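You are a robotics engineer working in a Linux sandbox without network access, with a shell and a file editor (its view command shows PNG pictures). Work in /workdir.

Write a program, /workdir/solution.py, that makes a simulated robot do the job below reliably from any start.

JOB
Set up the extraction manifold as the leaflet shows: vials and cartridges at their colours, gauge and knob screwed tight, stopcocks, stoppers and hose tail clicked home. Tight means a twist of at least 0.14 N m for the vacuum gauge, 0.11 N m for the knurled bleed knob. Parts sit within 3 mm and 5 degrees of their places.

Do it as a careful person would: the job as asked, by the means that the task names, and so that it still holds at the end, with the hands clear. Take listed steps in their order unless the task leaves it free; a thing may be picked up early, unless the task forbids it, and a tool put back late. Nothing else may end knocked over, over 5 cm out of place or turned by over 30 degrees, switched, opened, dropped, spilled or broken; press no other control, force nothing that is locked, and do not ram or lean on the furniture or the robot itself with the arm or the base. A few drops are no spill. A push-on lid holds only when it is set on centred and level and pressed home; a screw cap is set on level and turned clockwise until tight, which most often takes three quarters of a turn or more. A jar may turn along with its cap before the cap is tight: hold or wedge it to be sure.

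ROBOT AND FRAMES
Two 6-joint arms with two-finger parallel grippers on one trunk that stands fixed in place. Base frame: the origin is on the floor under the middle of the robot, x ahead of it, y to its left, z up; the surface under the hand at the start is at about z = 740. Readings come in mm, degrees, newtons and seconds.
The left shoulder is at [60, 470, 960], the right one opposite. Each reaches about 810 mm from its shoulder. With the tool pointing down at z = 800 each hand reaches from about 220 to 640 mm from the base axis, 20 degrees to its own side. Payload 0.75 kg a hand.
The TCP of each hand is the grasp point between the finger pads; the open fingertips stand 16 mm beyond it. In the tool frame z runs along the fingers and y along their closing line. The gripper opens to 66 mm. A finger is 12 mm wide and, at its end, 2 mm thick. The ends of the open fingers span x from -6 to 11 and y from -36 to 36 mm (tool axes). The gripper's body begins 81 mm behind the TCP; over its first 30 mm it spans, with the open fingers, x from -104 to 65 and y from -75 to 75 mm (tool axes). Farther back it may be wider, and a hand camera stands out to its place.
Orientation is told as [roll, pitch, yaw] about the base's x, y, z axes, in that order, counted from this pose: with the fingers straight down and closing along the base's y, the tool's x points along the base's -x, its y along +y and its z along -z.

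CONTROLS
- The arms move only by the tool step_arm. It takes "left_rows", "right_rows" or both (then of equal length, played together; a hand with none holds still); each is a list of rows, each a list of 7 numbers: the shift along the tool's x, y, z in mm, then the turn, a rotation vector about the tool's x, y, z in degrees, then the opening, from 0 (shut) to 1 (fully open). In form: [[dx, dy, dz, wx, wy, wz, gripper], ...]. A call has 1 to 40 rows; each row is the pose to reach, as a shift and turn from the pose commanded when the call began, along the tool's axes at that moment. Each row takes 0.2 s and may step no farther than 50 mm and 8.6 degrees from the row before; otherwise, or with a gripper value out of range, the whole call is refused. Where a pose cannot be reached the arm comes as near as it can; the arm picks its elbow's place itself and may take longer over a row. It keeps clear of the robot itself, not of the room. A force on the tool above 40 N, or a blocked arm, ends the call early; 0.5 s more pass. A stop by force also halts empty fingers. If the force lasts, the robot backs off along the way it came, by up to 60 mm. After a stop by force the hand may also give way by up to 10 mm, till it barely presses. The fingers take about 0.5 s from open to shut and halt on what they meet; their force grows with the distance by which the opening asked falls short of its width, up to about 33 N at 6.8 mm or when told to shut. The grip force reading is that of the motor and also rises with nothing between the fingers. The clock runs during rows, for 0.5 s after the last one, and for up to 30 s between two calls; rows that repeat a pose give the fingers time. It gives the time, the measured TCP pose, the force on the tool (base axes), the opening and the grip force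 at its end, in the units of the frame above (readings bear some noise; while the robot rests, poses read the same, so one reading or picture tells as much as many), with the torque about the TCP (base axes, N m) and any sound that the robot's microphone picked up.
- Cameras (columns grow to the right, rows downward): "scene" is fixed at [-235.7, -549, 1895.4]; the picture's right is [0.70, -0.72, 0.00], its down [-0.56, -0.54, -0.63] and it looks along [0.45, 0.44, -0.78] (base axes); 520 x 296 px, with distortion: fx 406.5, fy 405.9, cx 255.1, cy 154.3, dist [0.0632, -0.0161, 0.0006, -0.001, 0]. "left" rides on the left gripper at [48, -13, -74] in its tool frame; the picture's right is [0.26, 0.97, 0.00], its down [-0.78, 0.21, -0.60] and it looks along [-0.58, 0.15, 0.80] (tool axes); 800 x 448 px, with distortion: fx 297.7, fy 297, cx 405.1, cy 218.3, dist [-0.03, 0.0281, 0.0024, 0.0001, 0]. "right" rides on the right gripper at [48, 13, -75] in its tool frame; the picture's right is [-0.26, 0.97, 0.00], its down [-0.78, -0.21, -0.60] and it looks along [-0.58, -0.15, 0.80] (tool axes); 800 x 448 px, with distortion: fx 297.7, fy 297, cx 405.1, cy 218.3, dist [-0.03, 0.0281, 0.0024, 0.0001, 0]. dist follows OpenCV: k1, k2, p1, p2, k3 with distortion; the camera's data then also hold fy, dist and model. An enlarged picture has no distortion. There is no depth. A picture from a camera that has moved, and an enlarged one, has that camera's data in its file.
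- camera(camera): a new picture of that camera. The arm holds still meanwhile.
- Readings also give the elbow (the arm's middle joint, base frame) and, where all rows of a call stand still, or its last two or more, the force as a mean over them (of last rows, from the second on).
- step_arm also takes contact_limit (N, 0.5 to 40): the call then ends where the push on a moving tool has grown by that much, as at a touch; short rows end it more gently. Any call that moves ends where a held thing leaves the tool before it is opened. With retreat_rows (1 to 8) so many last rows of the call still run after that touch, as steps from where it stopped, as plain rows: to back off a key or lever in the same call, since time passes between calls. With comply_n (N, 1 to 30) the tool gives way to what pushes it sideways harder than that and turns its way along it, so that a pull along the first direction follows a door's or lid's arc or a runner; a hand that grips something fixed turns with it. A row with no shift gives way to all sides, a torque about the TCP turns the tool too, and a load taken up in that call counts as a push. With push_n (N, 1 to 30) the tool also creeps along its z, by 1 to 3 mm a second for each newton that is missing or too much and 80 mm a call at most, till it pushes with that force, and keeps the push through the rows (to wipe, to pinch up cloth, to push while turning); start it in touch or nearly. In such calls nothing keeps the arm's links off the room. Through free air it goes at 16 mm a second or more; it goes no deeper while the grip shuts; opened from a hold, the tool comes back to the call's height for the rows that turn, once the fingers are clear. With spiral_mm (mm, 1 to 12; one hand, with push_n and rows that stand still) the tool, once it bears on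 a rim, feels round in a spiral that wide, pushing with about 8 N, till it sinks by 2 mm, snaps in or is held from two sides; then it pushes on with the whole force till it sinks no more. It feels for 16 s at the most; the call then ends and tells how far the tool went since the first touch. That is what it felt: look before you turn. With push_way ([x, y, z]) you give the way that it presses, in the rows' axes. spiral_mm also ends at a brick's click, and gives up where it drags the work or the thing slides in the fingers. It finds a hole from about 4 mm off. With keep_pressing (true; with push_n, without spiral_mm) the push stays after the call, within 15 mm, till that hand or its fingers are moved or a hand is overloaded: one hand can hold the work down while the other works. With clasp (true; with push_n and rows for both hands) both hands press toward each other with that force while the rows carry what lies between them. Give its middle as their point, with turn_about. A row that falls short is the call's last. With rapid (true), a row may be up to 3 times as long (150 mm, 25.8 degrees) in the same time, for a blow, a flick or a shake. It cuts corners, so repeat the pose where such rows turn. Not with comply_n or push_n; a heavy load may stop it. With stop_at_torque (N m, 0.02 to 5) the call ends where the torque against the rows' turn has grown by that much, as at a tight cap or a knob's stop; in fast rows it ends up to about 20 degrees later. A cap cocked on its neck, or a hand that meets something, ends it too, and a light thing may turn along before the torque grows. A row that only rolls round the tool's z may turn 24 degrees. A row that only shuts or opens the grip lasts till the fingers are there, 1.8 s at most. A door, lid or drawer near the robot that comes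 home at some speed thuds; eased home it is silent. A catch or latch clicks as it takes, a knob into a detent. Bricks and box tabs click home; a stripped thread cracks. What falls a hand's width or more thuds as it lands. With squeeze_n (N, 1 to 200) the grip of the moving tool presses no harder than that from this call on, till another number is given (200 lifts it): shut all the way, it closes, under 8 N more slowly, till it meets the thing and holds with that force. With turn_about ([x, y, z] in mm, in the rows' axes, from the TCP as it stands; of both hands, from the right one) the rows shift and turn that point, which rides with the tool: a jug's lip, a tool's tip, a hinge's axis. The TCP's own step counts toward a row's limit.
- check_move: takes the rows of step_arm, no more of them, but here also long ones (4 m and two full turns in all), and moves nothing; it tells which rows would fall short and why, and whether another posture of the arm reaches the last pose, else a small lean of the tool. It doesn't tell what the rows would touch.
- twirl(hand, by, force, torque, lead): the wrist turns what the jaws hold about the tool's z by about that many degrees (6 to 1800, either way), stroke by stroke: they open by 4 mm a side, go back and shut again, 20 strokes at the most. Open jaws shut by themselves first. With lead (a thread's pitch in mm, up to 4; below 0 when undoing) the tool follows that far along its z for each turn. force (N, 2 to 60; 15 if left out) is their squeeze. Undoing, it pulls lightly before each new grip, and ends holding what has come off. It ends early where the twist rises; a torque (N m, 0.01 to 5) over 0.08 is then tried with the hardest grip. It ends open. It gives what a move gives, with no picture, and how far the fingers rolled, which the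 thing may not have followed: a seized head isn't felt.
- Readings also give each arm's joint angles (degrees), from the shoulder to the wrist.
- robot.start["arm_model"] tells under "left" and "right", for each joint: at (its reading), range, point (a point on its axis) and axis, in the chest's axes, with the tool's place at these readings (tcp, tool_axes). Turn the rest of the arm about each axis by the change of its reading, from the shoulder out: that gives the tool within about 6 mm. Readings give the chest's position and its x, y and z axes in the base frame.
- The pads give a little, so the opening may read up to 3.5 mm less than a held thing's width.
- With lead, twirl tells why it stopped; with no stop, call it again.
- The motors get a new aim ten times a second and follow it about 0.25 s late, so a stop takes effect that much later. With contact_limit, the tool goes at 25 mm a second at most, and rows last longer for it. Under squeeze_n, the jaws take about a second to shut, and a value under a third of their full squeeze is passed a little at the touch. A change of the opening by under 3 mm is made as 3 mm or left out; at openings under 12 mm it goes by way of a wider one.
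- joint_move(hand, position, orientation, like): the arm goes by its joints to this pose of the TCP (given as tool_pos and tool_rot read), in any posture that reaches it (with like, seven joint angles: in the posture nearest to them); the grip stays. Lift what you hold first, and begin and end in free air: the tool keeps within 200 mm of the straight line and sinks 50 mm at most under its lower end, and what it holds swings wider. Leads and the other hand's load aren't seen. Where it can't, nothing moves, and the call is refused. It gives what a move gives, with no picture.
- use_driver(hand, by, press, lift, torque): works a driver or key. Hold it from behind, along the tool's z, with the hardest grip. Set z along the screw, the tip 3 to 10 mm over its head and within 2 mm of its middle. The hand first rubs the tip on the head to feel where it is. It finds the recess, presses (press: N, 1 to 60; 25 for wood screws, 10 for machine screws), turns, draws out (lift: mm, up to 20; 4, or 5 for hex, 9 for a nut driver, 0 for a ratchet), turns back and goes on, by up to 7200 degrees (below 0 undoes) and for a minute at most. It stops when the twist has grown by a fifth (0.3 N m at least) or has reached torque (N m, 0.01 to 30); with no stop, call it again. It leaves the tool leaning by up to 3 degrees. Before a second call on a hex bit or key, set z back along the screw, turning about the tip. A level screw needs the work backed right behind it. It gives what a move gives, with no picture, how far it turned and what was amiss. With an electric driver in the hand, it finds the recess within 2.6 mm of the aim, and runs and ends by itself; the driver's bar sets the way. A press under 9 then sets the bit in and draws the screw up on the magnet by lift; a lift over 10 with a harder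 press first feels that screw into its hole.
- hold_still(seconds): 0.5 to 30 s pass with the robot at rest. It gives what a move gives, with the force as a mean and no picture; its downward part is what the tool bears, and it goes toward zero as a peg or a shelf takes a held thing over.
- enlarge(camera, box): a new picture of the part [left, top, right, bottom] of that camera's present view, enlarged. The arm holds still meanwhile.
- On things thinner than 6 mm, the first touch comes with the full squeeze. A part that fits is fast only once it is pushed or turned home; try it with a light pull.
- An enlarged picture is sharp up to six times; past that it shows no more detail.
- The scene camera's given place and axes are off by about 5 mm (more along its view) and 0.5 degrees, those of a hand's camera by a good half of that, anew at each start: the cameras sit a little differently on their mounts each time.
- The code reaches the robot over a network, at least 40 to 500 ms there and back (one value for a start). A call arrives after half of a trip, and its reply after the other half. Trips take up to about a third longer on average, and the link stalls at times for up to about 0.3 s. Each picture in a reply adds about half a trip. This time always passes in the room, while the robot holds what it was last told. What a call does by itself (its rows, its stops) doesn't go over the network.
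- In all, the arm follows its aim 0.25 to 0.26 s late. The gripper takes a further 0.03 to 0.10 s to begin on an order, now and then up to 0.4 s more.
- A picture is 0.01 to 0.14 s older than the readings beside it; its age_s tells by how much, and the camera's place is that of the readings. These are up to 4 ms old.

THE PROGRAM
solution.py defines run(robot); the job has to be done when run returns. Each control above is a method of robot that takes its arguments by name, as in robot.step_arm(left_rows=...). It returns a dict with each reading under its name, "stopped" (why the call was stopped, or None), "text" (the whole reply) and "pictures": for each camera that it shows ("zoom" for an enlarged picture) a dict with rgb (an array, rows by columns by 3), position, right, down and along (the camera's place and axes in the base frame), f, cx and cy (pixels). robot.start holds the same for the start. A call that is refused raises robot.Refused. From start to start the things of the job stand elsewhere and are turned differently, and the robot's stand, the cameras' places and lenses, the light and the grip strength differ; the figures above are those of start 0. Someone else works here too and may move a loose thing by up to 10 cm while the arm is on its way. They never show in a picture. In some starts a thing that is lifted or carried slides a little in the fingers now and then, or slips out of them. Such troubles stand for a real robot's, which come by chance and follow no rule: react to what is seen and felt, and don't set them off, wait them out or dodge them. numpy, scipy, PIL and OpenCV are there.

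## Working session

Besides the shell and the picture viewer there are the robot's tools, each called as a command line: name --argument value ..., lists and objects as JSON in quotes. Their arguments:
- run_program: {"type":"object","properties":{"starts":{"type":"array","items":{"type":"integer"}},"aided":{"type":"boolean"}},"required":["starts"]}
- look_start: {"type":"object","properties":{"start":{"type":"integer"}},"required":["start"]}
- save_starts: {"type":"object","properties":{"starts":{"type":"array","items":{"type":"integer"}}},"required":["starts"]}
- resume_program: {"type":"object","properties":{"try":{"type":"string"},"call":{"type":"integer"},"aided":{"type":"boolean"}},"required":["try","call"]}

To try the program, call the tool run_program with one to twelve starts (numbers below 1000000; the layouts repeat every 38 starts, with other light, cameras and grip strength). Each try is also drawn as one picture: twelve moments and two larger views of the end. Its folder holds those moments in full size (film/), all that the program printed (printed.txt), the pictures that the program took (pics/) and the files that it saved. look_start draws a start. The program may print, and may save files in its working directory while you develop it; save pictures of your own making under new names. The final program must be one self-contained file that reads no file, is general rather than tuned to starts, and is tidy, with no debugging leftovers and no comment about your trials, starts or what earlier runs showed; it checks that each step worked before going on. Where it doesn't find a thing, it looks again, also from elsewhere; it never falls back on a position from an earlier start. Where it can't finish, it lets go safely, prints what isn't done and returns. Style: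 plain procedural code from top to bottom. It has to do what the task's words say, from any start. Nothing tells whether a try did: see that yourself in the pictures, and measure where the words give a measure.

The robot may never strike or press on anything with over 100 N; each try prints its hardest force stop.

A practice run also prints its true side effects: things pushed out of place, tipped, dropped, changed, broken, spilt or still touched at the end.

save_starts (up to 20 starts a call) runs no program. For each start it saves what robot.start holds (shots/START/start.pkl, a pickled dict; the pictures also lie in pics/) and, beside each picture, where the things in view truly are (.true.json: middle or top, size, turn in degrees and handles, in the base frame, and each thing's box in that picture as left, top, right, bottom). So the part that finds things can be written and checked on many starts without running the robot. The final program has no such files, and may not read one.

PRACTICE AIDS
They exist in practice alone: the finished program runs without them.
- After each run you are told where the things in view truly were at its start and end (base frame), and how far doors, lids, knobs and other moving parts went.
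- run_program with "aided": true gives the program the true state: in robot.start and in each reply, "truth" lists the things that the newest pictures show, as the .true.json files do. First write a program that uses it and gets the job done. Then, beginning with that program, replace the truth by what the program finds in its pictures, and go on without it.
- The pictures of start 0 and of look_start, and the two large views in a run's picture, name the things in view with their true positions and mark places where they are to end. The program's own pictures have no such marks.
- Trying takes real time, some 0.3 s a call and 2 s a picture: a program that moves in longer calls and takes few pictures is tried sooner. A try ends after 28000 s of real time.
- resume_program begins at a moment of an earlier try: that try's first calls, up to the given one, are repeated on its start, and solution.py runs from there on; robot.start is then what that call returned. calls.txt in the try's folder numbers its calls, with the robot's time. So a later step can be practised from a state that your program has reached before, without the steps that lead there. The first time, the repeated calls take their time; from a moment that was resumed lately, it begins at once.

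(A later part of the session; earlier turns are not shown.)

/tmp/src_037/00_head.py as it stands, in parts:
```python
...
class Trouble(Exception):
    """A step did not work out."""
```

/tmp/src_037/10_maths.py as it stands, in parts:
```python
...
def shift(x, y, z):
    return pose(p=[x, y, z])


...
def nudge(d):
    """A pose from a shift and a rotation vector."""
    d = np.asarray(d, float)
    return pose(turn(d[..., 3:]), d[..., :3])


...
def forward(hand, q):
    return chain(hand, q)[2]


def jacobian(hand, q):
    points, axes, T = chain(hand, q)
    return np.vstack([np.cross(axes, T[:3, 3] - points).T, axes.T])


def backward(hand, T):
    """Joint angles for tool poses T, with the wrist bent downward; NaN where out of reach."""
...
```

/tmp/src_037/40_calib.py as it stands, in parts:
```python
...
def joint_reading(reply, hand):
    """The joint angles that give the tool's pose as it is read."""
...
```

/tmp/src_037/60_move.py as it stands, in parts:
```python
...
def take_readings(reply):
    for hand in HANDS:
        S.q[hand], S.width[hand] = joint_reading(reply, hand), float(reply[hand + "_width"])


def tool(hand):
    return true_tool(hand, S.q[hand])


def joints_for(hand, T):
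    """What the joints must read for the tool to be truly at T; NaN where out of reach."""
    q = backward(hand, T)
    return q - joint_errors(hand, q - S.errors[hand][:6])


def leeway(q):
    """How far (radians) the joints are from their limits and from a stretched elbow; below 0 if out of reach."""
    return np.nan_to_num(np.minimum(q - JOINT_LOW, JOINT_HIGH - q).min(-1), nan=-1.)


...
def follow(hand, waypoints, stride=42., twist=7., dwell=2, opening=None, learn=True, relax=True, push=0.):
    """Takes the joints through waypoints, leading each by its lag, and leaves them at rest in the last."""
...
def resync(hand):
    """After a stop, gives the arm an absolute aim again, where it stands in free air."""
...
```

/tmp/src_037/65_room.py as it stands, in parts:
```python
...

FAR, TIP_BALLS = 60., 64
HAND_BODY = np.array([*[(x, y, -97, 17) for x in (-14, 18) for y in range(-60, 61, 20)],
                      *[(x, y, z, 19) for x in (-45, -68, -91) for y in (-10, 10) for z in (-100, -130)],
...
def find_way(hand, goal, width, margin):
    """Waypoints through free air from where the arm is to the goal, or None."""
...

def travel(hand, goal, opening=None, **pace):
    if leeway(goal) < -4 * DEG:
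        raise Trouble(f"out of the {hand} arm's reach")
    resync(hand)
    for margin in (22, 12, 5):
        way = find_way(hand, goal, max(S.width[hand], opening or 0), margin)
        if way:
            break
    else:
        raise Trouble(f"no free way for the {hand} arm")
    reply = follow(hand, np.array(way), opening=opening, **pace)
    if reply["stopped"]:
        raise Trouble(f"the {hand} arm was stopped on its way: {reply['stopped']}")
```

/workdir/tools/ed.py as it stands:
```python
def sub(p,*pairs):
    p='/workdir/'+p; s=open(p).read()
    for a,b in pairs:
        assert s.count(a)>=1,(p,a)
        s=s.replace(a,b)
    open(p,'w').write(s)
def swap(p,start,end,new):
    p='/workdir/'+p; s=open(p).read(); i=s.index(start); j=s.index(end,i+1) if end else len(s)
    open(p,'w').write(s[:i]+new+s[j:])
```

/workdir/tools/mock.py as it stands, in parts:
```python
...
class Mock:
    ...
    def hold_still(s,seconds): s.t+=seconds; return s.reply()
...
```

```bash
cd /workdir; head -12 runs/039_start173/printed.txt; python - <<'E'
import sys; sys.path.insert(0,'/workdir/tools')
from lib import *
np.set_printoptions(precision=2,suppress=True,linewidth=170)
L=pickle.load(open('runs/039_start173/log.pkl','rb'))['log']
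for k,kw,r,_ in L:
    h='left'; q=joint_reading(r,h); J=jacobian(h,q); J[:3]/=1000
    tau=J.T@np.r_[r[h+'_contact_force'],r[h+'_torque']]
    print(k[:5],len(kw.get('left_rows',[])),(r['stopped'] or '')[:18],(q/DEG).round(1),np.array(r[h+'_contact_force']),'tau',tau)
print(np.linalg.svd(J)[1],np.linalg.svd(J[:3])[1])
E
```

```text
q0 [  5.1  53.3  59.   32.   36.1 -45.7] [717.1 590.9 824.5] [ 0.5  0.4 -0.8] 23.4 [3.1, 0.0, -5.3]
up [  5.1  48.3  56.5  27.5  42.6 -39.9] inw [  3.8  20.9  95.   35.7  33.8 -50.9]
A direct stopped in row 3 (left q [  4.7  51.7  64.6  33.2  35.7 -47.2] F [-19.8  -0.5   0.5] M [ 0.  -0.3 -0.2] w 23.7
 back ok q [  5.1  53.5  58.3  31.7  36.7 -45.3] F [-22.3  -1.7  -0.8] M [ 0.1 -0.3 -0.1] w 23.7
B slow stopped in row 5 (left q [  5.1  52.4  63.3  32.3  36.2 -46.1] F [-15.8  -0.8  -1.4] M [-0.1 -0.2 -0.1] w 23.7
 back ok q [  5.1  53.5  58.6  31.9  36.  -45.4] F [-11.7  -1.3   1.7] M [-0.   0.3  0.2] w 23.7
C up stopped in row 5 (left q [  5.1  53.5  56.1  28.1  42.6 -40.4] F [5.4 0.2 0.2] M [-0.1  0.3  0.2] w 23.7
C in stopped in row 4 (left q [  5.   51.9  62.4  28.4  41.  -41.1] F [-19.8  -2.7  -0.4] M [ 0.  -0.3 -0.2] w 23.4
 back ok q [  5.2  53.2  58.8  31.7  36.2 -45.2] F [-17.9  -2.3   0.3] M [0.1 0.3 0.1] w 23.4
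  pre ok q [  4.9  48.3  56.6  27.6  42.7 -40. ] F [10.2  1.3 -3.6] M [-0.1  0.1  0.1] w 23.4
J0 -1 ok q [  3.   48.3  56.1  27.4  42.9 -39.8] F [ 0.9 -0.4 -3.6] M [0.  0.1 0. ] w 23.4
  pre ok q [  5.1  48.3  56.9  27.6  42.6 -40. ] F [-14.2  -1.2  -5.1] M [ 0.1 -0.2 -0.1] w 23.4
hold_ 0  [  5.1  53.3  59.   32.   36.1 -45.7] [ 3.1  0.  -5.3] tau [-0.5   2.86  0.99 -0.27 -0.37 -0.01]
joint 0  [  5.1  53.3  59.   32.   36.2 -45.7] [-0.7  0.7 -5.1] tau [ 0.4   3.18  1.85 -0.28  0.24 -0.05]
step_ 9 stopped in row 3 ( [  4.7  51.7  64.6  33.2  35.7 -47.2] [-19.8  -0.5   0.5] tau [ 1.8   2.41  5.3  -0.35  2.97  0.05]
joint 0  [  4.7  51.9  64.4  33.2  36.  -47.2] [ 6.2  0.6 -6.2] tau [-0.38  2.95  0.4  -0.28 -0.71 -0.06]
step_ 6  [  5.1  53.5  58.3  31.7  36.7 -45.3] [-22.3  -1.7  -0.8] tau [ 1.45  3.25  5.95 -0.46  3.38  0.04]
step_ 21 stopped in row 5 ( [  5.1  52.4  63.3  32.3  36.2 -46.1] [-15.8  -0.8  -1.4] tau [ 1.25  3.11  4.88 -0.51  2.48 -0.04]
joint 0  [  5.1  52.4  63.2  32.5  36.5 -46.4] [ 3.5  0.1 -3.3] tau [-0.19  1.9   0.52 -0.19 -0.03 -0.04]
step_ 6  [  5.1  53.5  58.6  31.9  36.  -45.4] [-11.7  -1.3   1.7] tau [ 0.77  0.77  2.78 -0.27  2.1  -0.06]
step_ 6 stopped in row 5 ( [  5.1  53.5  56.1  28.1  42.6 -40.4] [5.4 0.2 0.2] tau [-0.32 -0.49 -1.14  0.01 -0.55 -0.07]
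joint 0  [  5.1  53.5  56.1  28.1  42.6 -40.4] [ 0.2 -0.3 -4.2] tau [-0.31  2.51  1.33 -0.37  0.01 -0.06]
step_ 9 stopped in row 4 ( [  5.   51.9  62.4  28.4  41.  -41.1] [-19.8  -2.7  -0.4] tau [ 0.46  3.01  5.66 -0.57  3.11  0.05]
joint 0  [  5.   51.9  62.2  28.4  41.2 -41. ] [12.3  0.  -2.7] tau [-1.26  0.21 -2.22  0.06 -1.63  0.01]
step_ 7  [  5.2  53.2  58.8  31.7  36.2 -45.2] [-17.9  -2.3   0.3] tau [ 0.81  2.56  5.02 -0.35  3.2   0.11]
step_ 9  [  4.9  48.3  56.6  27.6  42.7 -40. ] [10.2  1.3 -3.6] tau [-0.3   1.69 -0.85 -0.1  -1.24 -0.07]
step_ 7  [  3.   48.3  56.1  27.4  42.9 -39.8] [ 0.9 -0.4 -3.6] tau [-0.34  2.42  1.34 -0.22  0.24  0.04]
step_ 7  [  5.1  48.3  56.9  27.6  42.6 -40. ] [-14.2  -1.2  -5.1] tau [ 0.83  4.27  5.14 -0.44  2.58  0.06]
step_ 7  [  7.2  48.4  56.3  27.4  42.7 -39.6] [-16.1  -1.7  -1.3] tau [ 1.35  2.38  4.54 -0.21  3.13  0.06]
step_ 7  [  5.   48.5  56.3  27.   43.2 -39.1] [-5.4 -1.1 -6.3] tau [-0.11  4.56  3.74 -0.55  1.37  0.  ]
step_ 7  [  5.2  46.4  57.   27.3  42.6 -39.7] [26.2  1.9 -6.2] tau [-1.81  3.   -2.9  -0.15 -3.31 -0.03]
step_ 6  [  5.2  48.4  56.5  27.5  42.7 -39.6] [-3.3 -0.3 -5.4] tau [ 0.07  3.67  2.75 -0.27  0.82  0.09]
step_ 7  [  5.   48.5  53.3  27.8  43.  -40.1] [14.8  2.5 -6.9] tau [-0.    4.13  0.   -0.12 -1.31 -0.01]
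step_ 7  [  5.   48.3  56.8  27.5  42.7 -39.9] [-5.8 -0.5 -5.4] tau [ 0.39  4.1   3.58 -0.41  1.52  0.01]
step_ 6  [  5.1  48.2  58.7  27.9  42.7 -40.1] [12.1  1.2 -2.8] tau [-0.61  0.94 -1.69  0.08 -1.58  0.02]
step_ 6  [  5.1  48.6  56.   27.7  42.7 -39.8] [14.9  1.  -2.3] tau [-1.07  0.48 -2.42  0.01 -2.16 -0.06]
step_ 7  [  5.1  48.4  57.   25.1  42.7 -39.8] [-4.  -0.1 -9.7] tau [ 0.26  6.46  4.51 -0.49  1.25  0.05]
step_ 6  [  5.1  48.4  56.9  27.6  42.4 -40.1] [12.1  0.5 -3.9] tau [-1.08  1.82 -1.08 -0.15 -1.5  -0.01]
step_ 7  [  5.1  48.4  56.   29.5  43.  -39.7] [-3.4  0.2 -4.2] tau [ 0.51  3.01  2.43 -0.34  0.91 -0.02]
step_ 6  [  4.9  48.3  56.6  27.2  42.8 -39.6] [-13.5  -1.7  -6.7] tau [ 0.36  5.21  5.55 -0.59  2.51  0.05]
step_ 7  [  5.1  48.3  56.2  27.3  40.8 -39.7] [-0.5 -1.  -4.6] tau [-0.44  3.49  2.36 -0.37  0.87  0.02]
step_ 6  [  5.   48.3  57.   27.8  42.8 -40.1] [-1.6  0.4 -4.3] tau [ 0.48  3.07  2.18 -0.18  0.78  0.04]
step_ 6  [  5.1  48.6  56.4  27.7  44.3 -39.9] [-21.3  -2.1  -2.4] tau [ 1.15  3.    5.65 -0.61  3.44 -0.07]
step_ 5  [  5.1  48.5  56.7  27.3  43.  -39.8] [-1.8 -0.3 -4.7] tau [ 0.2   3.53  2.57 -0.43  1.02 -0.09]
step_ 7  [  5.1  48.5  56.   27.5  42.9 -41.4] [ 8.2  1.4 -8.2] tau [ 0.04  5.16  1.72 -0.15 -0.21  0.1 ]
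step_ 5  [  5.   48.4  56.7  27.8  42.7 -40.1] [-12.9  -1.1  -5.8] tau [ 0.67  4.59  5.06 -0.49  2.35  0.06]
step_ 6  [  5.2  48.4  56.1  27.2  42.7 -38. ] [ 2.8  0.1 -3.6] tau [-0.06  2.56  1.18 -0.31  0.28 -0.08]
[1.86 1.54 1.05 0.37 0.25 0.09] [0.81 0.68 0.2 ]
```

```bash
cd /workdir; cat /tmp/t5.py; python - <<'E'
import sys; sys.path.insert(0,'tools')
from ed import *
sub('src/65_room.py',('''def travel(hand, goal, opening=None, **pace):
    if leeway(goal) < -4 * DEG:
        raise Trouble(f"out of the {hand} arm's reach")
    resync(hand)
    for margin in (22, 12, 5):
        way = find_way(hand, goal, max(S.width[hand], opening or 0), margin)
        if way:
            break
    else:
        raise Trouble(f"no free way for the {hand} arm")
    reply = follow(hand, np.array(way), opening=opening, **pace)
    if reply["stopped"]:
        raise Trouble(f"the {hand} arm was stopped on its way: {reply['stopped']}")''',
'''def by_turns(start, way):
    """A way cut into legs in which the shoulder and the elbow of a stretched arm move by turns, the one that lifts first."""
    points = np.vstack([np.linspace(a, b, 2 + int(abs(b - a)[1:3].max() / (7 * DEG)))[1:] for a, b in zip([start, *way], way)])
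    legs = [[]]
    for a, b in zip([start, *points], points):
        if min(a[2], b[2]) < STRETCHED and (b - a)[1:3].prod() < 0:
            lifting = np.arange(6) == 1 + (b - a)[1:3].argmin()
            legs += [[np.where(lifting, b, a)], [b], []]
        else:
            legs[-1].append(b)
    return [leg for leg in legs if leg]


def travel(hand, goal, opening=None, **pace):
    """Goes to joint angles through free air. The friction of a stretched arm may read as a push; then it goes on by turns."""
    if leeway(goal) < -4 * DEG:
        raise Trouble(f"out of the {hand} arm's reach")
    for attempt in range(6):
        resync(hand)
        for margin in (22, 12, 5):
            way = find_way(hand, goal, max(S.width[hand], opening or 0), margin)
            if way:
                break
        else:
            raise Trouble(f"no free way for the {hand} arm")
        for leg in by_turns(S.q[hand], way) if attempt else [way]:
            stop = follow(hand, np.array(leg), opening=opening, **pace)["stopped"]
            if stop:
                break
        if not stop:
            return
        if "force" not in stop or S.q[hand][2] > STRETCHED:
            break
    raise Trouble(f"the {hand} arm was stopped on its way: {stop}")'''),
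('''FAR, TIP_BALLS = 60., 64
''','''FAR, TIP_BALLS, STRETCHED = 60., 64, 80 * DEG
'''))
E
grep -n "travel(" src/*.py | cut -c1-170
cat > solution.py <<'E'
import sys; sys.path.insert(0,'/workdir/tools')
from live import *
import lib
np.set_printoptions(precision=1,suppress=True,linewidth=170)
@guarded
def run(robot):
    S.__dict__.clear(); S.robot,S.random=robot,np.random.default_rng(1)
    S.q,S.width,S.aim={}, {}, {}
    S.trim={h:np.zeros((2,6)) for h in HANDS}; S.errors={h:np.zeros(len(ARM_SLACK)) for h in HANDS}
    S.held,S.load=dict.fromkeys(HANDS),dict.fromkeys(HANDS,0.); S.adrift,S.heard=dict.fromkeys(HANDS,True),""
    r=robot.hold_still(seconds=.5); take_readings(r); S.opening=dict.fromkeys(HANDS,66.); S.views=[]; S.things=[]; S.unknown=[]
    h='left'; S.opening[h]=0.; S.load[h]=.25
    q0=S.q[h].copy(); T0=tool(h)
    for d in ((-120,-20,110),(-150,0,20),(-200,-250,150),(-100,-20,60)):
        for goal in (joints_for(h,shift(*d)@T0),q0):
            n=len(LOG)
            try: travel(h,goal)
            except Trouble as t: print(t)
            print(d,''.join('J' if l[0]!='step_arm' else 'X' if l[2]['stopped'] else '.' for l in LOG[n:]),(S.q[h]-goal)/DEG,S.width[h])
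E
```

```text
import sys; sys.path.insert(0,'/workdir/tools')
from t_way import *
D,V,v=at_time('037_start135',1170); S.held=dict.fromkeys(HANDS); S.cramped=0
c=known('cover')[0]; goal=seats()[4][0][1]; T0=c.T
for i in range(3):
    c.T=T0
    for j in range(3):
        t=time.time(); m=plan(c,goal); print(round(time.time()-t,1))
        if m.place is goal: break
        c.T=pose_at(m.place)
src/65_room.py:184:def travel(hand, goal, opening=None, **pace):
src/70_survey.py:42:        travel(hand, q, dwell=1)
src/70_survey.py:239:    travel(hand, joints_for(hand, pose(about(2, SIDE[hand] * .5) @ TOOL_DOWN, PARKING[hand])), dwell=0)
src/80_handle.py:104:    travel(hand, joints_for(hand, thing.T @ inv(move.G) @ shift(0, 0, -back)), opening_for(move.radius))
src/80_handle.py:302:    travel(hand, joints_for(hand, seat(place.lift) @ inv(held.grip)))
src/80_handle.py:372:    travel(hand, joints_for(hand, first @ shift(0, 0, -45)), opening_for(4))
src/85_slide.py:90:            travel(hand, joints_for(hand, chamber.T @ slide.grip @ shift(0, 0, -45)), 28)
```

resume_program --try "038_start173" --call 624

```text
start 173: the program ran to its end; ended at 1400 s after 51 calls; force stops 15, the hardest at 40 N; side effects: spe lid is still touched; picture: runs/040_start173/film.png
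truly, at the start (base frame, mm): glass manifold chamber middle [552.0, 135.0, 797.0], turned -80.0 degrees; vial carrier middle [340.0, 420.0, 788.0], turned -94.0 degrees; manifold cover middle [736.0, 495.0, 772.0], turned 141.0 degrees; red collection vial middle [565.0, 407.0, 786.0], turned -102.0 degrees; red extraction cartridge middle [578.0, -81.0, 782.0], turned -41.0 degrees; yellow collection vial middle [556.0, 533.0, 786.0], turned -119.0 degrees; yellow extraction cartridge middle [630.0, -149.0, 782.0], turned -79.0 degrees; green collection vial middle [433.0, 303.0, 786.0], turned 59.0 degrees; green extraction cartridge middle [519.0, -78.0, 782.0], turned 95.0 degrees; blue collection vial middle [480.0, 462.0, 786.0], turned -147.0 degrees; blue extraction cartridge middle [555.0, -227.0, 790.0], turned -90.0 degrees; stopcock middle [491.0, -139.0, 769.0], turned -90.0 degrees; stopcock middle [491.0, -183.0, 769.0], turned -90.0 degrees; stopcock middle [491.0, -227.0, 769.0], turned -90.0 degrees; stopcock middle [469.0, -337.0, 745.0], turned 100.0 degrees; port stopper middle [425.0, -33.0, 746.0], turned 94.0 degrees
truly, at the end (base frame, mm): glass manifold chamber middle [528.0, 147.0, 797.0], turned -98.0 degrees; vial carrier middle [534.0, 201.0, 796.0], turned -99.0 degrees; manifold cover middle [716.0, 597.0, 797.0], turned 77.0 degrees; red collection vial middle [547.0, 284.0, 798.0], turned -96.0 degrees; red extraction cartridge middle [578.0, -81.0, 782.0], turned -41.0 degrees; yellow collection vial middle [541.0, 242.0, 798.0], turned 147.0 degrees; yellow extraction cartridge middle [630.0, -149.0, 782.0], turned -79.0 degrees; green collection vial middle [528.0, 161.0, 798.0], turned 66.0 degrees; green extraction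 cartridge middle [519.0, -78.0, 782.0], turned 95.0 degrees; blue collection vial middle [522.0, 117.0, 798.0], turned 143.0 degrees; blue extraction cartridge middle [555.0, -227.0, 790.0], turned -90.0 degrees; stopcock middle [491.0, -139.0, 769.0], turned -90.0 degrees; stopcock middle [491.0, -183.0, 769.0], turned -90.0 degrees; stopcock middle [491.0, -227.0, 769.0], turned -90.0 degrees; stopcock middle [469.0, -337.0, 745.0], turned 100.0 degrees; port stopper middle [425.0, -33.0, 746.0], turned 94.0 degrees
(-120, -20, 110) JXJ....... [-0.2 -0.3  0.1 -0.1  0.3 -0.2] 23.7
(-120, -20, 110) . [-0.1  0.   0.1  0.  -0.1  0. ] 23.7
the left arm was stopped on its way: stopped in row 4 (left hand): the force on the tool passed its limit at 40 N (the readings are from after the stop); the commanded pose is now the measured one
(-150, 0, 20) XJXJXJXJXJX [ -1.4  24.8 -47.3 -28.8  20.   31.2] 23.5
(-150, 0, 20) J. [-0.  -0.  -0.2  0.   0.2  0.1] 23.5
the left arm was stopped on its way: stopped in row 5 (left hand): the force on the tool passed its limit at 40 N (the readings are from after the stop); the commanded pose is now the measured one
(-200, -250, 150) XJXJXJ.XJXJX [ 34.5  32.8 -49.8 -21.3   3.   48.7] 23.5
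(-200, -250, 150) J. [ 0.  -0.   0.1 -0.1 -0.   0.2] 23.5
(-100, -20, 60) XJXJ....... [ 0.2 -0.1  0.  -0.3 -0.1  0.3] 23.5
(-100, -20, 60) . [ 0.1 -0.3  0.8  0.2 -0.2 -0.2] 23.5
cpu 1 calls 51 MB 89
```

```bash
cd /workdir; cat > /tmp/t8.py <<'E'
import sys; sys.path.insert(0,'/workdir/tools')
from lib import *
np.set_printoptions(precision=1,suppress=True,linewidth=170)
L=pickle.load(open(f'runs/{sys.argv[1]}_start173/log.pkl','rb'))['log']
h='left'; qp=None
for k,kw,r,_ in L:
    q=joint_reading(r,h)
    tgt=''
    if k=='step_arm':
        rows=np.array(kw['left_rows']); tgt=(backward(h,forward(h,qp)@nudge(rows[-1,:6]*[1,1,1,DEG,DEG,DEG]))-qp)[1:5]/DEG
    print(k[:5],len(kw.get('left_rows',[])),(r['stopped'] or '')[11:17],(q/DEG)[1:5],tgt,np.array(r[h+'_contact_force']))
    qp=q
E
python /tmp/t8.py 040; cat runs/040_start173/notes.txt | head -5 | cut -c1-500
```

```text
hold_ 0  [53.3 59.  32.  36.1]  [ 3.7 -0.3 -5.2]
joint 0  [53.3 58.9 32.  36.2]  [-7.3  0.2 -4.2]
step_ 10 row 3  [51.9 64.5 33.  35.8] [-31.7  35.5   3.3  -2.1] [-18.5  -1.1   0. ]
joint 0  [52.  64.4 33.2 35.9]  [ 8.   0.2 -4.3]
step_ 7  [46.2 64.6 33.2 35.8] [-6.  -0.3  0.2  0.2] [18.  -0.3 -5. ]
step_ 6  [45.6 70.5 33.6 35.7] [-0.1  6.2  0.5 -0.4] [-11.4  -0.9  -5.1]
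step_ 7  [39.9 70.5 33.9 35.3] [-6.  -0.2  0.  -0. ] [ 8.8 -0.2 -3.3]
step_ 6  [39.6 76.7 34.5 34.9] [-0.   6.1  0.4 -0.4] [-2.1  0.4 -5. ]
step_ 7  [33.3 76.3 34.2 35.2] [-6.1 -0.2 -0.1  0.1] [ 5.8 -0.6 -2. ]
step_ 6  [33.2 83.2 34.9 34.5] [ 0.   6.2  0.5 -0.5] [-7.9  0.  -6.6]
step_ 7  [20.6 95.1 35.7 34. ] [-12.2  11.9   0.8  -0.7] [ 1.1 -0.1 -3.2]
step_ 10  [53.3 59.1 32.  36. ] [ 31.7 -35.1  -3.2   1.7] [ 5.3 -0.9 -4.3]
step_ 15 row 4  [53.1 60.4 30.2 38.7] [-26.6  47.8  26.7 -15.9] [-15.5  -1.6  -0.9]
joint 0  [53.1 60.3 30.1 38.7]  [-7.3 -0.1 -5.2]
step_ 6 row 5  [52.6 60.2 30.1 38.9] [-4.6 -0.2 -0.1  0.1] [ 0.   0.2 -0.9]
joint 0  [52.6 60.2 30.2 38.9]  [ 2.  -0.2 -5.3]
step_ 6 row 5  [52.1 59.7 30.2 39.3] [-4.5 -0.2  0.1  0. ] [-3.5  0.1 -0.8]
joint 0  [52.1 59.7 30.2 39.5]  [-10.8  -0.5  -5.2]
step_ 6 row 6  [51.7 59.7 30.4 39.6] [-4.4 -0.3 -0.   0.3] [ 7.5  1.4 -1. ]
joint 0  [51.7 59.7 30.5 39.7]  [-4.2 -0.7 -5.3]
step_ 6 row 4  [51.2 59.7 30.5 39.8] [-4.4 -0.2  0.1  0.2] [ 5.3  0.3 -1. ]
joint 0  [51.2 59.6 30.5 39.9]  [-11.3   0.1  -6.1]
step_ 6 row 4  [50.9 59.7 30.9 39.9] [-4.3 -0.2 -0.1  0.2] [ 4.5  0.9 -0.9]
joint 0  [51.  59.7 31.  39.9]  [-9.2 -1.  -5.8]
step_ 5  [53.3 58.8 32.  36.3] [ 2.3 -0.6  1.1 -3.8] [ 1.4 -0.3 -4.4]
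step_ 15 row 4  [53.2 59.  29.9 41.2] [-39.5  38.5   9.3  20.6] [-15.7   0.6  -1.3]
joint 0  [53.2 58.9 29.6 41.1]  [ 5.5  0.4 -4.8]
step_ 6 row 6  [52.9 56.2 26.5 46.9] [-4.1 -2.2 -3.2  5.4] [-4.6  0.1 -2.2]
joint 0  [53.  56.2 26.5 47. ]  [-10.8  -1.4  -5.9]
step_ 6 row 6  [52.2 52.8 24.1 53.1] [-3.6 -3.  -2.3  6. ] [ 2.3  0.7 -1.8]
joint 0  [52.2 52.8 24.1 53.1]  [-6.9  0.2 -5.4]
step_ 6  [49.4 48.6 22.1 59.5] [-2.8 -4.3 -1.8  6.6] [11.8  1.2 -3.7]
step_ 6 row 5  [48.3 48.6 22.1 59.9] [-4.4 -0.1  0.   0.1] [ 7.   0.3 -0.3]
joint 0  [48.4 48.5 22.1 60. ]  [-3.5 -1.  -5. ]
step_ 6 row 4  [47.5 48.7 22.1 59.9] [-4.2 -0.3  0.   0.1] [ 8.2  1.2 -0.5]
joint 0  [47.5 48.7 22.1 60. ]  [-5.2 -1.3 -5.7]
step_ 6 row 5  [46.  48.7 22.  60. ] [-4.1 -0.2 -0.   0.1] [ 4.2  0.8 -0.3]
joint 0  [46.  48.7 22.  60.1]  [-2.1 -1.2 -5.5]
step_ 8  [53.3 59.1 31.9 36.1] [  7.1  10.7  10.  -24.2] [ 6.4  2.5 -5.2]
step_ 10 row 4  [51.6 65.3 33.3 34.5] [-24.   33.3   8.8  -6.4] [-19.2  -1.    0.1]
joint 0  [51.8 65.  32.9 34.6]  [ 3.7  0.  -6.8]
step_ 7 row 6  [49.9 64.9 33.3 34.8] [-5.4 -0.5 -0.4  0.2] [-3.6  0.2 -1.1]
joint 0  [49.9 64.9 33.3 34.8]  [-2.1 -0.5 -5.1]
step_ 7  [44.8 65.2 34.  34.5] [-5.2 -0.2 -0.   0. ] [15.9  0.8 -3.8]
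step_ 6  [44.4 72.5 35.9 32.8] [ 0.1  6.9  1.9 -1.3] [ 9.8  0.9 -3.9]
step_ 7  [39.4 71.8 35.2 33.7] [-5.2 -0.  -0.   0.1] [-4.9 -1.  -5.1]
step_ 6  [39.2 78.9 37.4 31.9] [-0.   7.1  2.  -1.4] [ 4.   0.7 -4.2]
step_ 7  [34.4 78.8 37.5 32.3] [-5.2 -0.1 -0.1  0.1] [-7.1  1.  -5.6]
step_ 6  [34.2 85.3 39.9 30.6] [-0.1  7.   1.9 -1.4] [ 4.3 -0.5 -4.4]
step_ 6  [28.7 92.7 41.2 29.4] [-5.2  7.   2.  -1.3] [ 3.6 -1.1 -4.9]
step_ 10  [53.  59.8 32.2 35.9] [ 24.  -33.3  -9.    6.4] [-1.4  0.9 -6.1]
1327    >> 3 step_arm stopped in row 3 (left hand): the force on the tool passed its limit at 40 N (the readings are from after the stop); the commanded pose is now the measured one
1345    >> 13 step_arm stopped in row 4 (left hand): the force on the tool passed its limit at 40 N (the readings are from after the stop); the commanded pose is now the measured one
1348    >> 15 step_arm stopped in row 5 (left hand): the force on the tool passed its limit at 40 N (the readings are from after the stop); the commanded pose is now the measured one
1350    >> 17 step_arm stopped in row 5 (left hand): the force on the tool passed its limit at 40 N (the readings are from after the stop); the commanded pose is now the measured one
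1353    >> 19 step_arm stopped in row 6 (left hand): the force on the tool passed its limit at 40 N (the readings are from after the stop); the commanded pose is now the measured one
```

```bash
cd /workdir; cat > solution.py <<'E'
import sys; sys.path.insert(0,'/workdir/tools')
from live import *
import lib
np.set_printoptions(precision=1,suppress=True,linewidth=170)
@guarded
def run(robot):
    S.__dict__.clear(); S.robot,S.random=robot,np.random.default_rng(1)
    S.q,S.width,S.aim={}, {}, {}
    S.trim={h:np.zeros((2,6)) for h in HANDS}; S.errors={h:np.zeros(len(ARM_SLACK)) for h in HANDS}
    S.held,S.load=dict.fromkeys(HANDS),dict.fromkeys(HANDS,0.); S.adrift,S.heard=dict.fromkeys(HANDS,True),""
    r=robot.hold_still(seconds=.5); take_readings(r); S.opening=dict.fromkeys(HANDS,66.); S.views=[]; S.things=[]; S.unknown=[]
    h='left'; S.opening[h]=0.; S.load[h]=.25
    q0=S.q[h].copy(); T0=tool(h); out=open('out.txt','w')
    for e0 in (0,-10):
      base=q0+np.array([0,-.55*e0,e0,0,-.45*e0,0])*DEG
      for ds,de,tw,relax,dwell in ((16,0,7,1,2),(16,0,3,1,2),(16,-3,7,0,1),(16,-3,3,0,1),(16,-3,3,1,2),(16,-6,7,0,0)):
        resync(h); follow(h,base[None],learn=False); resync(h); n=len(LOG); a=S.q[h].copy()
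        follow(h,(a+np.array([0,-ds,de,0,ds*.6,0])*DEG)[None],42,tw,dwell,learn=False,relax=relax); b=S.q[h].copy(); resync(h)
        up=(a-b)[1]/DEG
        if up>8: follow(h,(b+np.array([0,1,1.3*up,0,-ds*.8,0])*DEG)[None],42,7,learn=False)
        print(e0,ds,de,tw,relax,dwell,''.join('J' if l[0]!='step_arm' else 'X%s/%d'%(l[2]['stopped'][15:17],len(l[1]['left_rows'])) if l[2]['stopped'] else '.' for l in LOG[n:]),(b-a)[1:3]/DEG,(S.q[h]-a)[1:3]/DEG,S.width[h])
E
```

```text
(no output)
```

resume_program --try "038_start173" --call 624

```text
start 173: the program ran to its end; ended at 1373 s after 38 calls; force stops 12, the hardest at 40 N; side effects: spe lid is still touched; picture: runs/041_start173/film.png
truly, at the start (base frame, mm): glass manifold chamber middle [552.0, 135.0, 797.0], turned -80.0 degrees; vial carrier middle [340.0, 420.0, 788.0], turned -94.0 degrees; manifold cover middle [736.0, 495.0, 772.0], turned 141.0 degrees; red collection vial middle [565.0, 407.0, 786.0], turned -102.0 degrees; red extraction cartridge middle [578.0, -81.0, 782.0], turned -41.0 degrees; yellow collection vial middle [556.0, 533.0, 786.0], turned -119.0 degrees; yellow extraction cartridge middle [630.0, -149.0, 782.0], turned -79.0 degrees; green collection vial middle [433.0, 303.0, 786.0], turned 59.0 degrees; green extraction cartridge middle [519.0, -78.0, 782.0], turned 95.0 degrees; blue collection vial middle [480.0, 462.0, 786.0], turned -147.0 degrees; blue extraction cartridge middle [555.0, -227.0, 790.0], turned -90.0 degrees; stopcock middle [491.0, -139.0, 769.0], turned -90.0 degrees; stopcock middle [491.0, -183.0, 769.0], turned -90.0 degrees; stopcock middle [491.0, -227.0, 769.0], turned -90.0 degrees; stopcock middle [469.0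, -337.0, 745.0], turned 100.0 degrees; port stopper middle [425.0, -33.0, 746.0], turned 94.0 degrees
truly, at the end (base frame, mm): glass manifold chamber middle [528.0, 147.0, 797.0], turned -98.0 degrees; vial carrier middle [534.0, 201.0, 796.0], turned -99.0 degrees; manifold cover middle [731.0, 608.0, 798.0], turned 81.0 degrees; red collection vial middle [547.0, 284.0, 798.0], turned -96.0 degrees; red extraction cartridge middle [578.0, -81.0, 782.0], turned -41.0 degrees; yellow collection vial middle [541.0, 242.0, 798.0], turned 147.0 degrees; yellow extraction cartridge middle [630.0, -149.0, 782.0], turned -79.0 degrees; green collection vial middle [528.0, 161.0, 798.0], turned 66.0 degrees; green extraction cartridge middle [519.0, -78.0, 782.0], turned 95.0 degrees; blue collection vial middle [522.0, 117.0, 798.0], turned 143.0 degrees; blue extraction cartridge middle [555.0, -227.0, 790.0], turned -90.0 degrees; stopcock middle [491.0, -139.0, 769.0], turned -90.0 degrees; stopcock middle [491.0, -183.0, 769.0], turned -90.0 degrees; stopcock middle [491.0, -227.0, 769.0], turned -90.0 degrees; stopcock middle [469.0, -337.0, 745.0], turned 100.0 degrees; port stopper middle [425.0, -33.0, 746.0], turned 94.0 degrees
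0 16 0 7 1 2 X5 /10J [-0.2 -0.2] [-0.3 -0.2] 23.4
0 16 0 3 1 2 X4 /10J [-0.2 -0. ] [-0.2 -0. ] 23.4
0 16 -3 7 0 1 X5 /8J [-0.2 -0.8] [-0.2 -0.8] 23.4
0 16 -3 3 0 1 X5 /8J [-0.2 -0.5] [-0.2 -0.5] 23.4
0 16 -3 3 1 2 X5 /10J [-0.2 -0.6] [-0.1 -0.6] 23.4
0 16 -6 7 0 0 X5 /8J [-0.  -2.9] [ 0. -3.] 23.4
-10 16 0 7 1 2 X4 /10J [-0.1  0.5] [-0.1  0.5] 23.4
-10 16 0 3 1 2 X4 /10J [-0.1  0.4] [-0.   0.4] 23.4
-10 16 -3 7 0 1 X5 /8J [ 0.  -1.9] [ 0.1 -1.9] 23.4
-10 16 -3 3 0 1 X5 /8J [ 0.  -1.6] [ 0.  -1.6] 23.4
-10 16 -3 3 1 2 X4 /10J [-0.1 -0.1] [-0.1  0. ] 23.4
-10 16 -6 7 0 0 X5 /8J [ 0.  -1.8] [ 0.1 -1.9] 23.4
cpu 1 calls 38 MB 89
```

```bash
cd /workdir; python - <<'E'
import sys; sys.path.insert(0,'tools')
from ed import *
sub('src/65_room.py',('''            stop = follow(hand, np.array(leg), opening=opening, **pace)["stopped"]
''','''            slowly = attempt and S.q[hand][2] < STRETCHED
            stop = follow(hand, np.array(leg), 20 / (attempt + 1) if slowly else 42, dwell=dwell, opening=opening)["stopped"]
'''),('def travel(hand, goal, opening=None, **pace):','def travel(hand, goal, opening=None, dwell=2):'),
('then it goes on by turns.','then it creeps on by turns.'))
E
cat > solution.py <<'E'
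import sys; sys.path.insert(0,'/workdir/tools')
from live import *
import lib
np.set_printoptions(precision=1,suppress=True,linewidth=170)
@guarded
def run(robot):
    S.__dict__.clear(); S.robot,S.random=robot,np.random.default_rng(1)
    S.q,S.width,S.aim={}, {}, {}
    S.trim={h:np.zeros((2,6)) for h in HANDS}; S.errors={h:np.zeros(len(ARM_SLACK)) for h in HANDS}
    S.held,S.load=dict.fromkeys(HANDS),dict.fromkeys(HANDS,0.); S.adrift,S.heard=dict.fromkeys(HANDS,True),""
    r=robot.hold_still(seconds=.5); take_readings(r); S.opening=dict.fromkeys(HANDS,66.); S.views=[]; S.things=[]; S.unknown=[]
    h='left'; S.opening[h]=0.; S.load[h]=.25
    q0=S.q[h].copy(); T0=tool(h)
    for e0,d in ((0,(-120,-20,110)),(0,(-150,0,20)),(0,(-200,-250,150)),(-12,(-100,-20,60)),(-12,(-150,0,20))):
        base=q0+np.array([0,-.55*e0,e0,0,-.45*e0,0])*DEG
        resync(h); follow(h,base[None],learn=False)
        goal=joints_for(h,shift(*d)@T0); n=len(LOG)
        try: travel(h,goal)
        except Trouble as t: print('fail')
        print(e0,d,''.join('J' if l[0]!='step_arm' else 'X' if l[2]['stopped'] else '.' for l in LOG[n:]),(S.q[h]-goal)/DEG,S.width[h])
E
```

```text
(no output)
```

resume_program --try "038_start173" --call 624

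```text
start 173: the program ran to its end; ended at 1491 s after 70 calls; force stops 13, the hardest at 40 N; side effects: spe lid is still touched; picture: runs/042_start173/film.png
truly, at the start (base frame, mm): glass manifold chamber middle [552.0, 135.0, 797.0], turned -80.0 degrees; vial carrier middle [340.0, 420.0, 788.0], turned -94.0 degrees; manifold cover middle [736.0, 495.0, 772.0], turned 141.0 degrees; red collection vial middle [565.0, 407.0, 786.0], turned -102.0 degrees; red extraction cartridge middle [578.0, -81.0, 782.0], turned -41.0 degrees; yellow collection vial middle [556.0, 533.0, 786.0], turned -119.0 degrees; yellow extraction cartridge middle [630.0, -149.0, 782.0], turned -79.0 degrees; green collection vial middle [433.0, 303.0, 786.0], turned 59.0 degrees; green extraction cartridge middle [519.0, -78.0, 782.0], turned 95.0 degrees; blue collection vial middle [480.0, 462.0, 786.0], turned -147.0 degrees; blue extraction cartridge middle [555.0, -227.0, 790.0], turned -90.0 degrees; stopcock middle [491.0, -139.0, 769.0], turned -90.0 degrees; stopcock middle [491.0, -183.0, 769.0], turned -90.0 degrees; stopcock middle [491.0, -227.0, 769.0], turned -90.0 degrees; stopcock middle [469.0, -337.0, 745.0], turned 100.0 degrees; port stopper middle [425.0, -33.0, 746.0], turned 94.0 degrees
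truly, at the end (base frame, mm): glass manifold chamber middle [528.0, 147.0, 797.0], turned -98.0 degrees; vial carrier middle [534.0, 201.0, 796.0], turned -99.0 degrees; manifold cover middle [565.0, 593.0, 820.0], turned 78.0 degrees; red collection vial middle [547.0, 284.0, 798.0], turned -96.0 degrees; red extraction cartridge middle [578.0, -81.0, 782.0], turned -41.0 degrees; yellow collection vial middle [541.0, 242.0, 798.0], turned 147.0 degrees; yellow extraction cartridge middle [630.0, -149.0, 782.0], turned -79.0 degrees; green collection vial middle [528.0, 161.0, 798.0], turned 66.0 degrees; green extraction cartridge middle [519.0, -78.0, 782.0], turned 95.0 degrees; blue collection vial middle [522.0, 117.0, 798.0], turned 143.0 degrees; blue extraction cartridge middle [555.0, -227.0, 790.0], turned -90.0 degrees; stopcock middle [491.0, -139.0, 769.0], turned -90.0 degrees; stopcock middle [491.0, -183.0, 769.0], turned -90.0 degrees; stopcock middle [491.0, -227.0, 769.0], turned -90.0 degrees; stopcock middle [469.0, -337.0, 745.0], turned 100.0 degrees; port stopper middle [425.0, -33.0, 746.0], turned 94.0 degrees
0 (-120, -20, 110) XJ....... [-0.1  0.2 -0.2  0.2  0.1 -0.1] 23.7
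0 (-150, 0, 20) XJ......... [ 0.2 -0.2  0.3 -0.7  0.2  0.6] 23.7
0 (-200, -250, 150) XJ.......... [-0.2  0.1 -0.1  0.1  0.1 -0.4] 23.7
fail
-12 (-100, -20, 60) XJXJXJXJXJX [  1.4  30.5 -46.  -12.2  17.5  15.6] 23.5
-12 (-150, 0, 20) XJXJXJXJ........... [-0.  -0.7  0.7 -0.5 -0.1  0.4] 23.5
cpu 2 calls 70 MB 89
```

```bash
cd /workdir; python /tmp/t8.py 042 | tail -36 | grep -v joint
```

```text
step_ 11  [24.9 78.5 35.1 51.3] [-5.9 -0.   0.   0. ] [ 3.7 -1.1 -2. ]
step_ 12  [25.3 84.5 37.4 53.5] [0.2 6.7 2.3 1.9] [ 0.9 -0.3 -6.3]
step_ 8  [13.3 98.4 43.4 57.1] [-11.9  13.5   5.    3.6] [-2.2  2.7 -5.5]
step_ 15  [59.8 46.9 31.7 41.8] [ 44.8 -49.5  -9.2 -16.5] [ 0.9 -0.3 -4.3]
step_ 12 row 4  [59.7 47.8 30.1 44.3] [-30.5  45.2   8.3 -11.7] [-20.8  -1.   -0.8]
step_ 11 row 6  [59.6 47.7 30.  44.4] [-4.3 -0.3 -0.3  0.1] [-4.6 -0.2 -1.7]
step_ 14 row 9  [59.6 47.4 29.8 45. ] [-4.3 -0.3 -0.1  0.3] [-10.5  -0.7  -1.6]
step_ 16 row 7  [59.5 46.8 29.5 45.7] [-4.2 -0.4 -0.1  0.5] [-7.3 -1.3 -1.6]
step_ 19 row 10 [59.4 46.8 29.3 46.3] [-4.2 -0.3 -0.   0.5] [-21.6  -0.7  -1.6]
step_ 21 row 13 [59.2 46.7 29.3 46.9] [-4.2 -0.5 -0.1  0.5] [-4.8  0.4 -1.3]
step_ 6  [60.1 46.9 31.6 41.5] [ 0.6  0.3  2.7 -5.5] [ 3.3  0.  -5.3]
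step_ 14 row 3  [58.7 51.4 32.4 40.7] [-33.2  59.8  25.9 -21.5] [-21.4  -0.9  -0.4]
step_ 11 row 6  [58.8 51.6 32.2 40.7] [-4.4 -0.4 -0.2  0.2] [-4.9 -0.4 -1.2]
step_ 14 row 9  [58.7 51.3 31.7 41.4] [-4.7 -0.4 -0.3  0.5] [-4.5  0.3 -1.1]
step_ 17 row 9  [57.6 51.5 31.4 41.8] [-4.6 -0.4 -0.1  0.4] [-1.8  0.4 -1.9]
step_ 20  [53.2 51.2 31.4 42.3] [-4.5 -0.4 -0.   0.4] [ 8.6  0.  -4.3]
step_ 17  [52.7 58.2 32.9 39.9] [-0.1  6.8  1.6 -2.2] [-6.1 -1.4 -3.1]
step_ 18  [48.8 57.3 32.9 40.3] [-4.5 -0.2  0.   0.1] [-4.9 -0.5 -5.2]
step_ 17  [47.8 65.2 34.6 37.6] [-0.2  6.9  1.6 -2.2] [-1.8 -0.4 -5.1]
step_ 18  [44.  64.4 34.2 38. ] [-4.4 -0.2 -0.   0.1] [ 5.9  0.5 -4.9]
step_ 17  [43.4 71.1 36.7 35.9] [-0.1  6.8  1.6 -2.3] [ 0.  -0.2 -2.4]
step_ 17  [39.1 72.  36.4 35.5] [-4.5 -0.1 -0.  -0. ] [-4.2 -0.7 -6.2]
step_ 16  [38.9 77.8 37.5 33.7] [-0.   6.7  1.5 -2.1] [ 5.5 -0.2 -4.8]
step_ 18  [34.2 78.2 38.  33.5] [-4.6 -0.1  0.  -0. ] [ 3.3  0.5 -4.3]
step_ 18  [34.  85.  39.8 31.1] [ 0.1  6.8  1.5 -2.2] [ 3.1  0.5 -3.2]
step_ 10  [ 25.4 107.7  59.2  19.8] [ -7.8  22.   19.9 -11.1] [-3.1 -0.9 -2.7]
```

```bash
cd /workdir; sed -i 's/^D,V,v=/ECHO=__import__("lib").ECHO; ECHO[0]=True\nD,V,v=/' /tmp/t5.py; timeout 300 python /tmp/t5.py 2>&1 | cut -c1-200 | tail -20
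```

```text
0 plan cover left tilt 40 height 50.75 grip 0.87 take 1.60 total 4.90 direct inf (None, array([456., 566., 740.]))
3.1
0 plan cover left tilt 0 height 50.75 grip 0.91 take 1.27 total 1.66 direct 1.66 False
0.5
0 plan cover left tilt -40 height 50.75 grip 0.91 take 1.60 total 4.66 direct inf (None, array([405., 592., 740.]))
3.1
0 plan cover left tilt 0 height 50.75 grip 0.91 take 1.27 total 1.66 direct 1.66 False
0.5
0 plan cover left tilt -40 height 50.75 grip 0.91 take 1.60 total 4.66 direct inf (None, array([426., 584., 740.]))
3.1
0 plan cover left tilt 0 height 50.75 grip 0.91 take 1.27 total 1.66 direct 1.66 False
0.5
```

```bash
cd /workdir; python - <<'E'
import sys; sys.path.insert(0,'tools')
from ed import *
sub('src/65_room.py',('''            lifting = np.arange(6) == 1 + (b - a)[1:3].argmin()
            legs += [[np.where(lifting, b, a)], [b], []]
''','''            lift = [0, 1, .3, 0, 0, 0] if b[1] < a[1] else [0, 0, 1, 0, 0, 0]
            legs += [[a + np.multiply(lift, (b - a)[1:3].min())], [b], []]
'''),('"""A way cut into legs in which the shoulder and the elbow of a stretched arm move by turns, the one that lifts first."""',
'"""A way cut into legs in which the shoulder and the elbow of a stretched arm never work against each other."""'))
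E
sed -i 's/for e0,d in (.*/for e0,d in ((0,(-150,0,20)),(-12,(-100,-20,60)),(-12,(-150,0,20)),(-18,(-150,0,60))):/' solution.py
```

```text
(no output)
```

resume_program --try "038_start173" --call 624

```text
start 173: the program ran to its end; ended at 1395 s after 38 calls; force stops 10, the hardest at 40 N; side effects: spe lid is still touched; picture: runs/043_start173/film.png
truly, at the start (base frame, mm): glass manifold chamber middle [552.0, 135.0, 797.0], turned -80.0 degrees; vial carrier middle [340.0, 420.0, 788.0], turned -94.0 degrees; manifold cover middle [736.0, 495.0, 772.0], turned 141.0 degrees; red collection vial middle [565.0, 407.0, 786.0], turned -102.0 degrees; red extraction cartridge middle [578.0, -81.0, 782.0], turned -41.0 degrees; yellow collection vial middle [556.0, 533.0, 786.0], turned -119.0 degrees; yellow extraction cartridge middle [630.0, -149.0, 782.0], turned -79.0 degrees; green collection vial middle [433.0, 303.0, 786.0], turned 59.0 degrees; green extraction cartridge middle [519.0, -78.0, 782.0], turned 95.0 degrees; blue collection vial middle [480.0, 462.0, 786.0], turned -147.0 degrees; blue extraction cartridge middle [555.0, -227.0, 790.0], turned -90.0 degrees; stopcock middle [491.0, -139.0, 769.0], turned -90.0 degrees; stopcock middle [491.0, -183.0, 769.0], turned -90.0 degrees; stopcock middle [491.0, -227.0, 769.0], turned -90.0 degrees; stopcock middle [469.0, -337.0, 745.0], turned 100.0 degrees; port stopper middle [425.0, -33.0, 746.0], turned 94.0 degrees
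truly, at the end (base frame, mm): glass manifold chamber middle [528.0, 147.0, 797.0], turned -98.0 degrees; vial carrier middle [534.0, 201.0, 796.0], turned -99.0 degrees; manifold cover middle [743.0, 617.0, 824.0], turned 83.0 degrees; red collection vial middle [547.0, 284.0, 798.0], turned -96.0 degrees; red extraction cartridge middle [578.0, -81.0, 782.0], turned -41.0 degrees; yellow collection vial middle [541.0, 242.0, 798.0], turned 147.0 degrees; yellow extraction cartridge middle [630.0, -149.0, 782.0], turned -79.0 degrees; green collection vial middle [528.0, 161.0, 798.0], turned 66.0 degrees; green extraction cartridge middle [519.0, -78.0, 782.0], turned 95.0 degrees; blue collection vial middle [522.0, 117.0, 798.0], turned 143.0 degrees; blue extraction cartridge middle [555.0, -227.0, 790.0], turned -90.0 degrees; stopcock middle [491.0, -139.0, 769.0], turned -90.0 degrees; stopcock middle [491.0, -183.0, 769.0], turned -90.0 degrees; stopcock middle [491.0, -227.0, 769.0], turned -90.0 degrees; stopcock middle [469.0, -337.0, 745.0], turned 100.0 degrees; port stopper middle [425.0, -33.0, 746.0], turned 94.0 degrees
0 (-150, 0, 20) XJ......... [-0.1 -0.1 -0.1 -1.5  0.1  1.7] 23.4
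fail
-12 (-100, -20, 60) XJXJX [  1.5  30.7 -49.3 -13.9  20.5  18.5] 23.7
fail
-12 (-150, 0, 20) XJX [ -1.7  32.6 -57.8 -26.5  21.1  27.9] 23.5
fail
-18 (-150, 0, 60) XJXJXJXJXJX [ -1.6  42.1 -73.  -18.2  30.7  21.6] 23.5
cpu 1 calls 38 MB 89
```

```bash
cd /workdir; python /tmp/t8.py 043 | tail -26 | grep -v joint; grep -v "force on the tool" runs/043_start173/notes.txt | cut -c1-300
```

```text
step_ 12  [34.5 85.5 37.9 31.3] [ 0.   8.2  2.  -2.3] [-1.4  0.2 -5. ]
step_ 10  [ 26.  106.9  58.2  20. ] [ -8.   21.6  20.8 -11.3] [-5.  -0.8 -3.4]
step_ 13  [60.  46.6 31.8 41.7] [ 32.9 -59.2 -26.   21.1] [-12.6  -0.6  -3.7]
step_ 12 row 4  [59.7 47.6 30.  44.1] [-30.6  45.3   8.4 -11.9] [-23.1  -0.8  -2. ]
step_ 12 row 9  [59.4 46.2 30.2 44.5] [-4.2 -2.1 -0.2  0.6] [-10.    0.3  -0.4]
step_ 13 row 12 [59.4 43.4 27.6 49.9] [-3.5 -2.9 -2.7  5.6] [ 1.8  1.2 -0.6]
step_ 6  [59.8 47.2 31.8 41.6] [ 0.4  3.7  4.3 -8.6] [-0.4 -0.7 -4.4]
step_ 14 row 3  [58.4 52.1 33.  40.3] [-33.1  59.5  25.3 -21.3] [-20.9  -1.   -0.2]
step_ 12 row 10 [58.8 49.2 33.1 41. ] [-4.2 -2.3  0.3  0.4] [-8.   0.2 -1.6]
step_ 6  [63.3 41.  32.4 44. ] [ 4.3 -8.1 -1.   3.1] [19.9  1.3 -4. ]
step_ 15 row 4  [63.1 41.7 30.7 46.7] [-41.   64.1  14.3 -20.1] [-20.3  -1.4  -1.8]
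step_ 11 row 10 [63.2 38.  27.9 52.6] [-3.5 -3.4 -2.7  5.8] [-14.5  -0.3  -0.6]
step_ 15 row 9  [63.4 34.9 27.7 53.9] [-3.7 -2.9 -0.2  1. ] [-3.7 -0.3 -1.6]
step_ 17 row 8  [63.4 34.2 28.  53.8] [-3.6 -1.7  0.1  0.2] [-8.2  0.  -2.5]
step_ 19 row 8  [63.4 33.6 28.6 53.9] [-3.6 -1.6  0.2  0.3] [ 1.   0.2 -0.9]
step_ 22 row 10 [63.5 32.6 28.8 54.3] [-3.6 -1.3  0.2  0.2] [-14.5  -0.9  -2.4]
1368    >> 20 step_arm stopped in row 12 (left hand): the arm was blocked; the commanded pose is now the measured one
1375    >> 25 step_arm stopped in row 10 (left hand): the arm was blocked; the commanded pose is now the measured one
```

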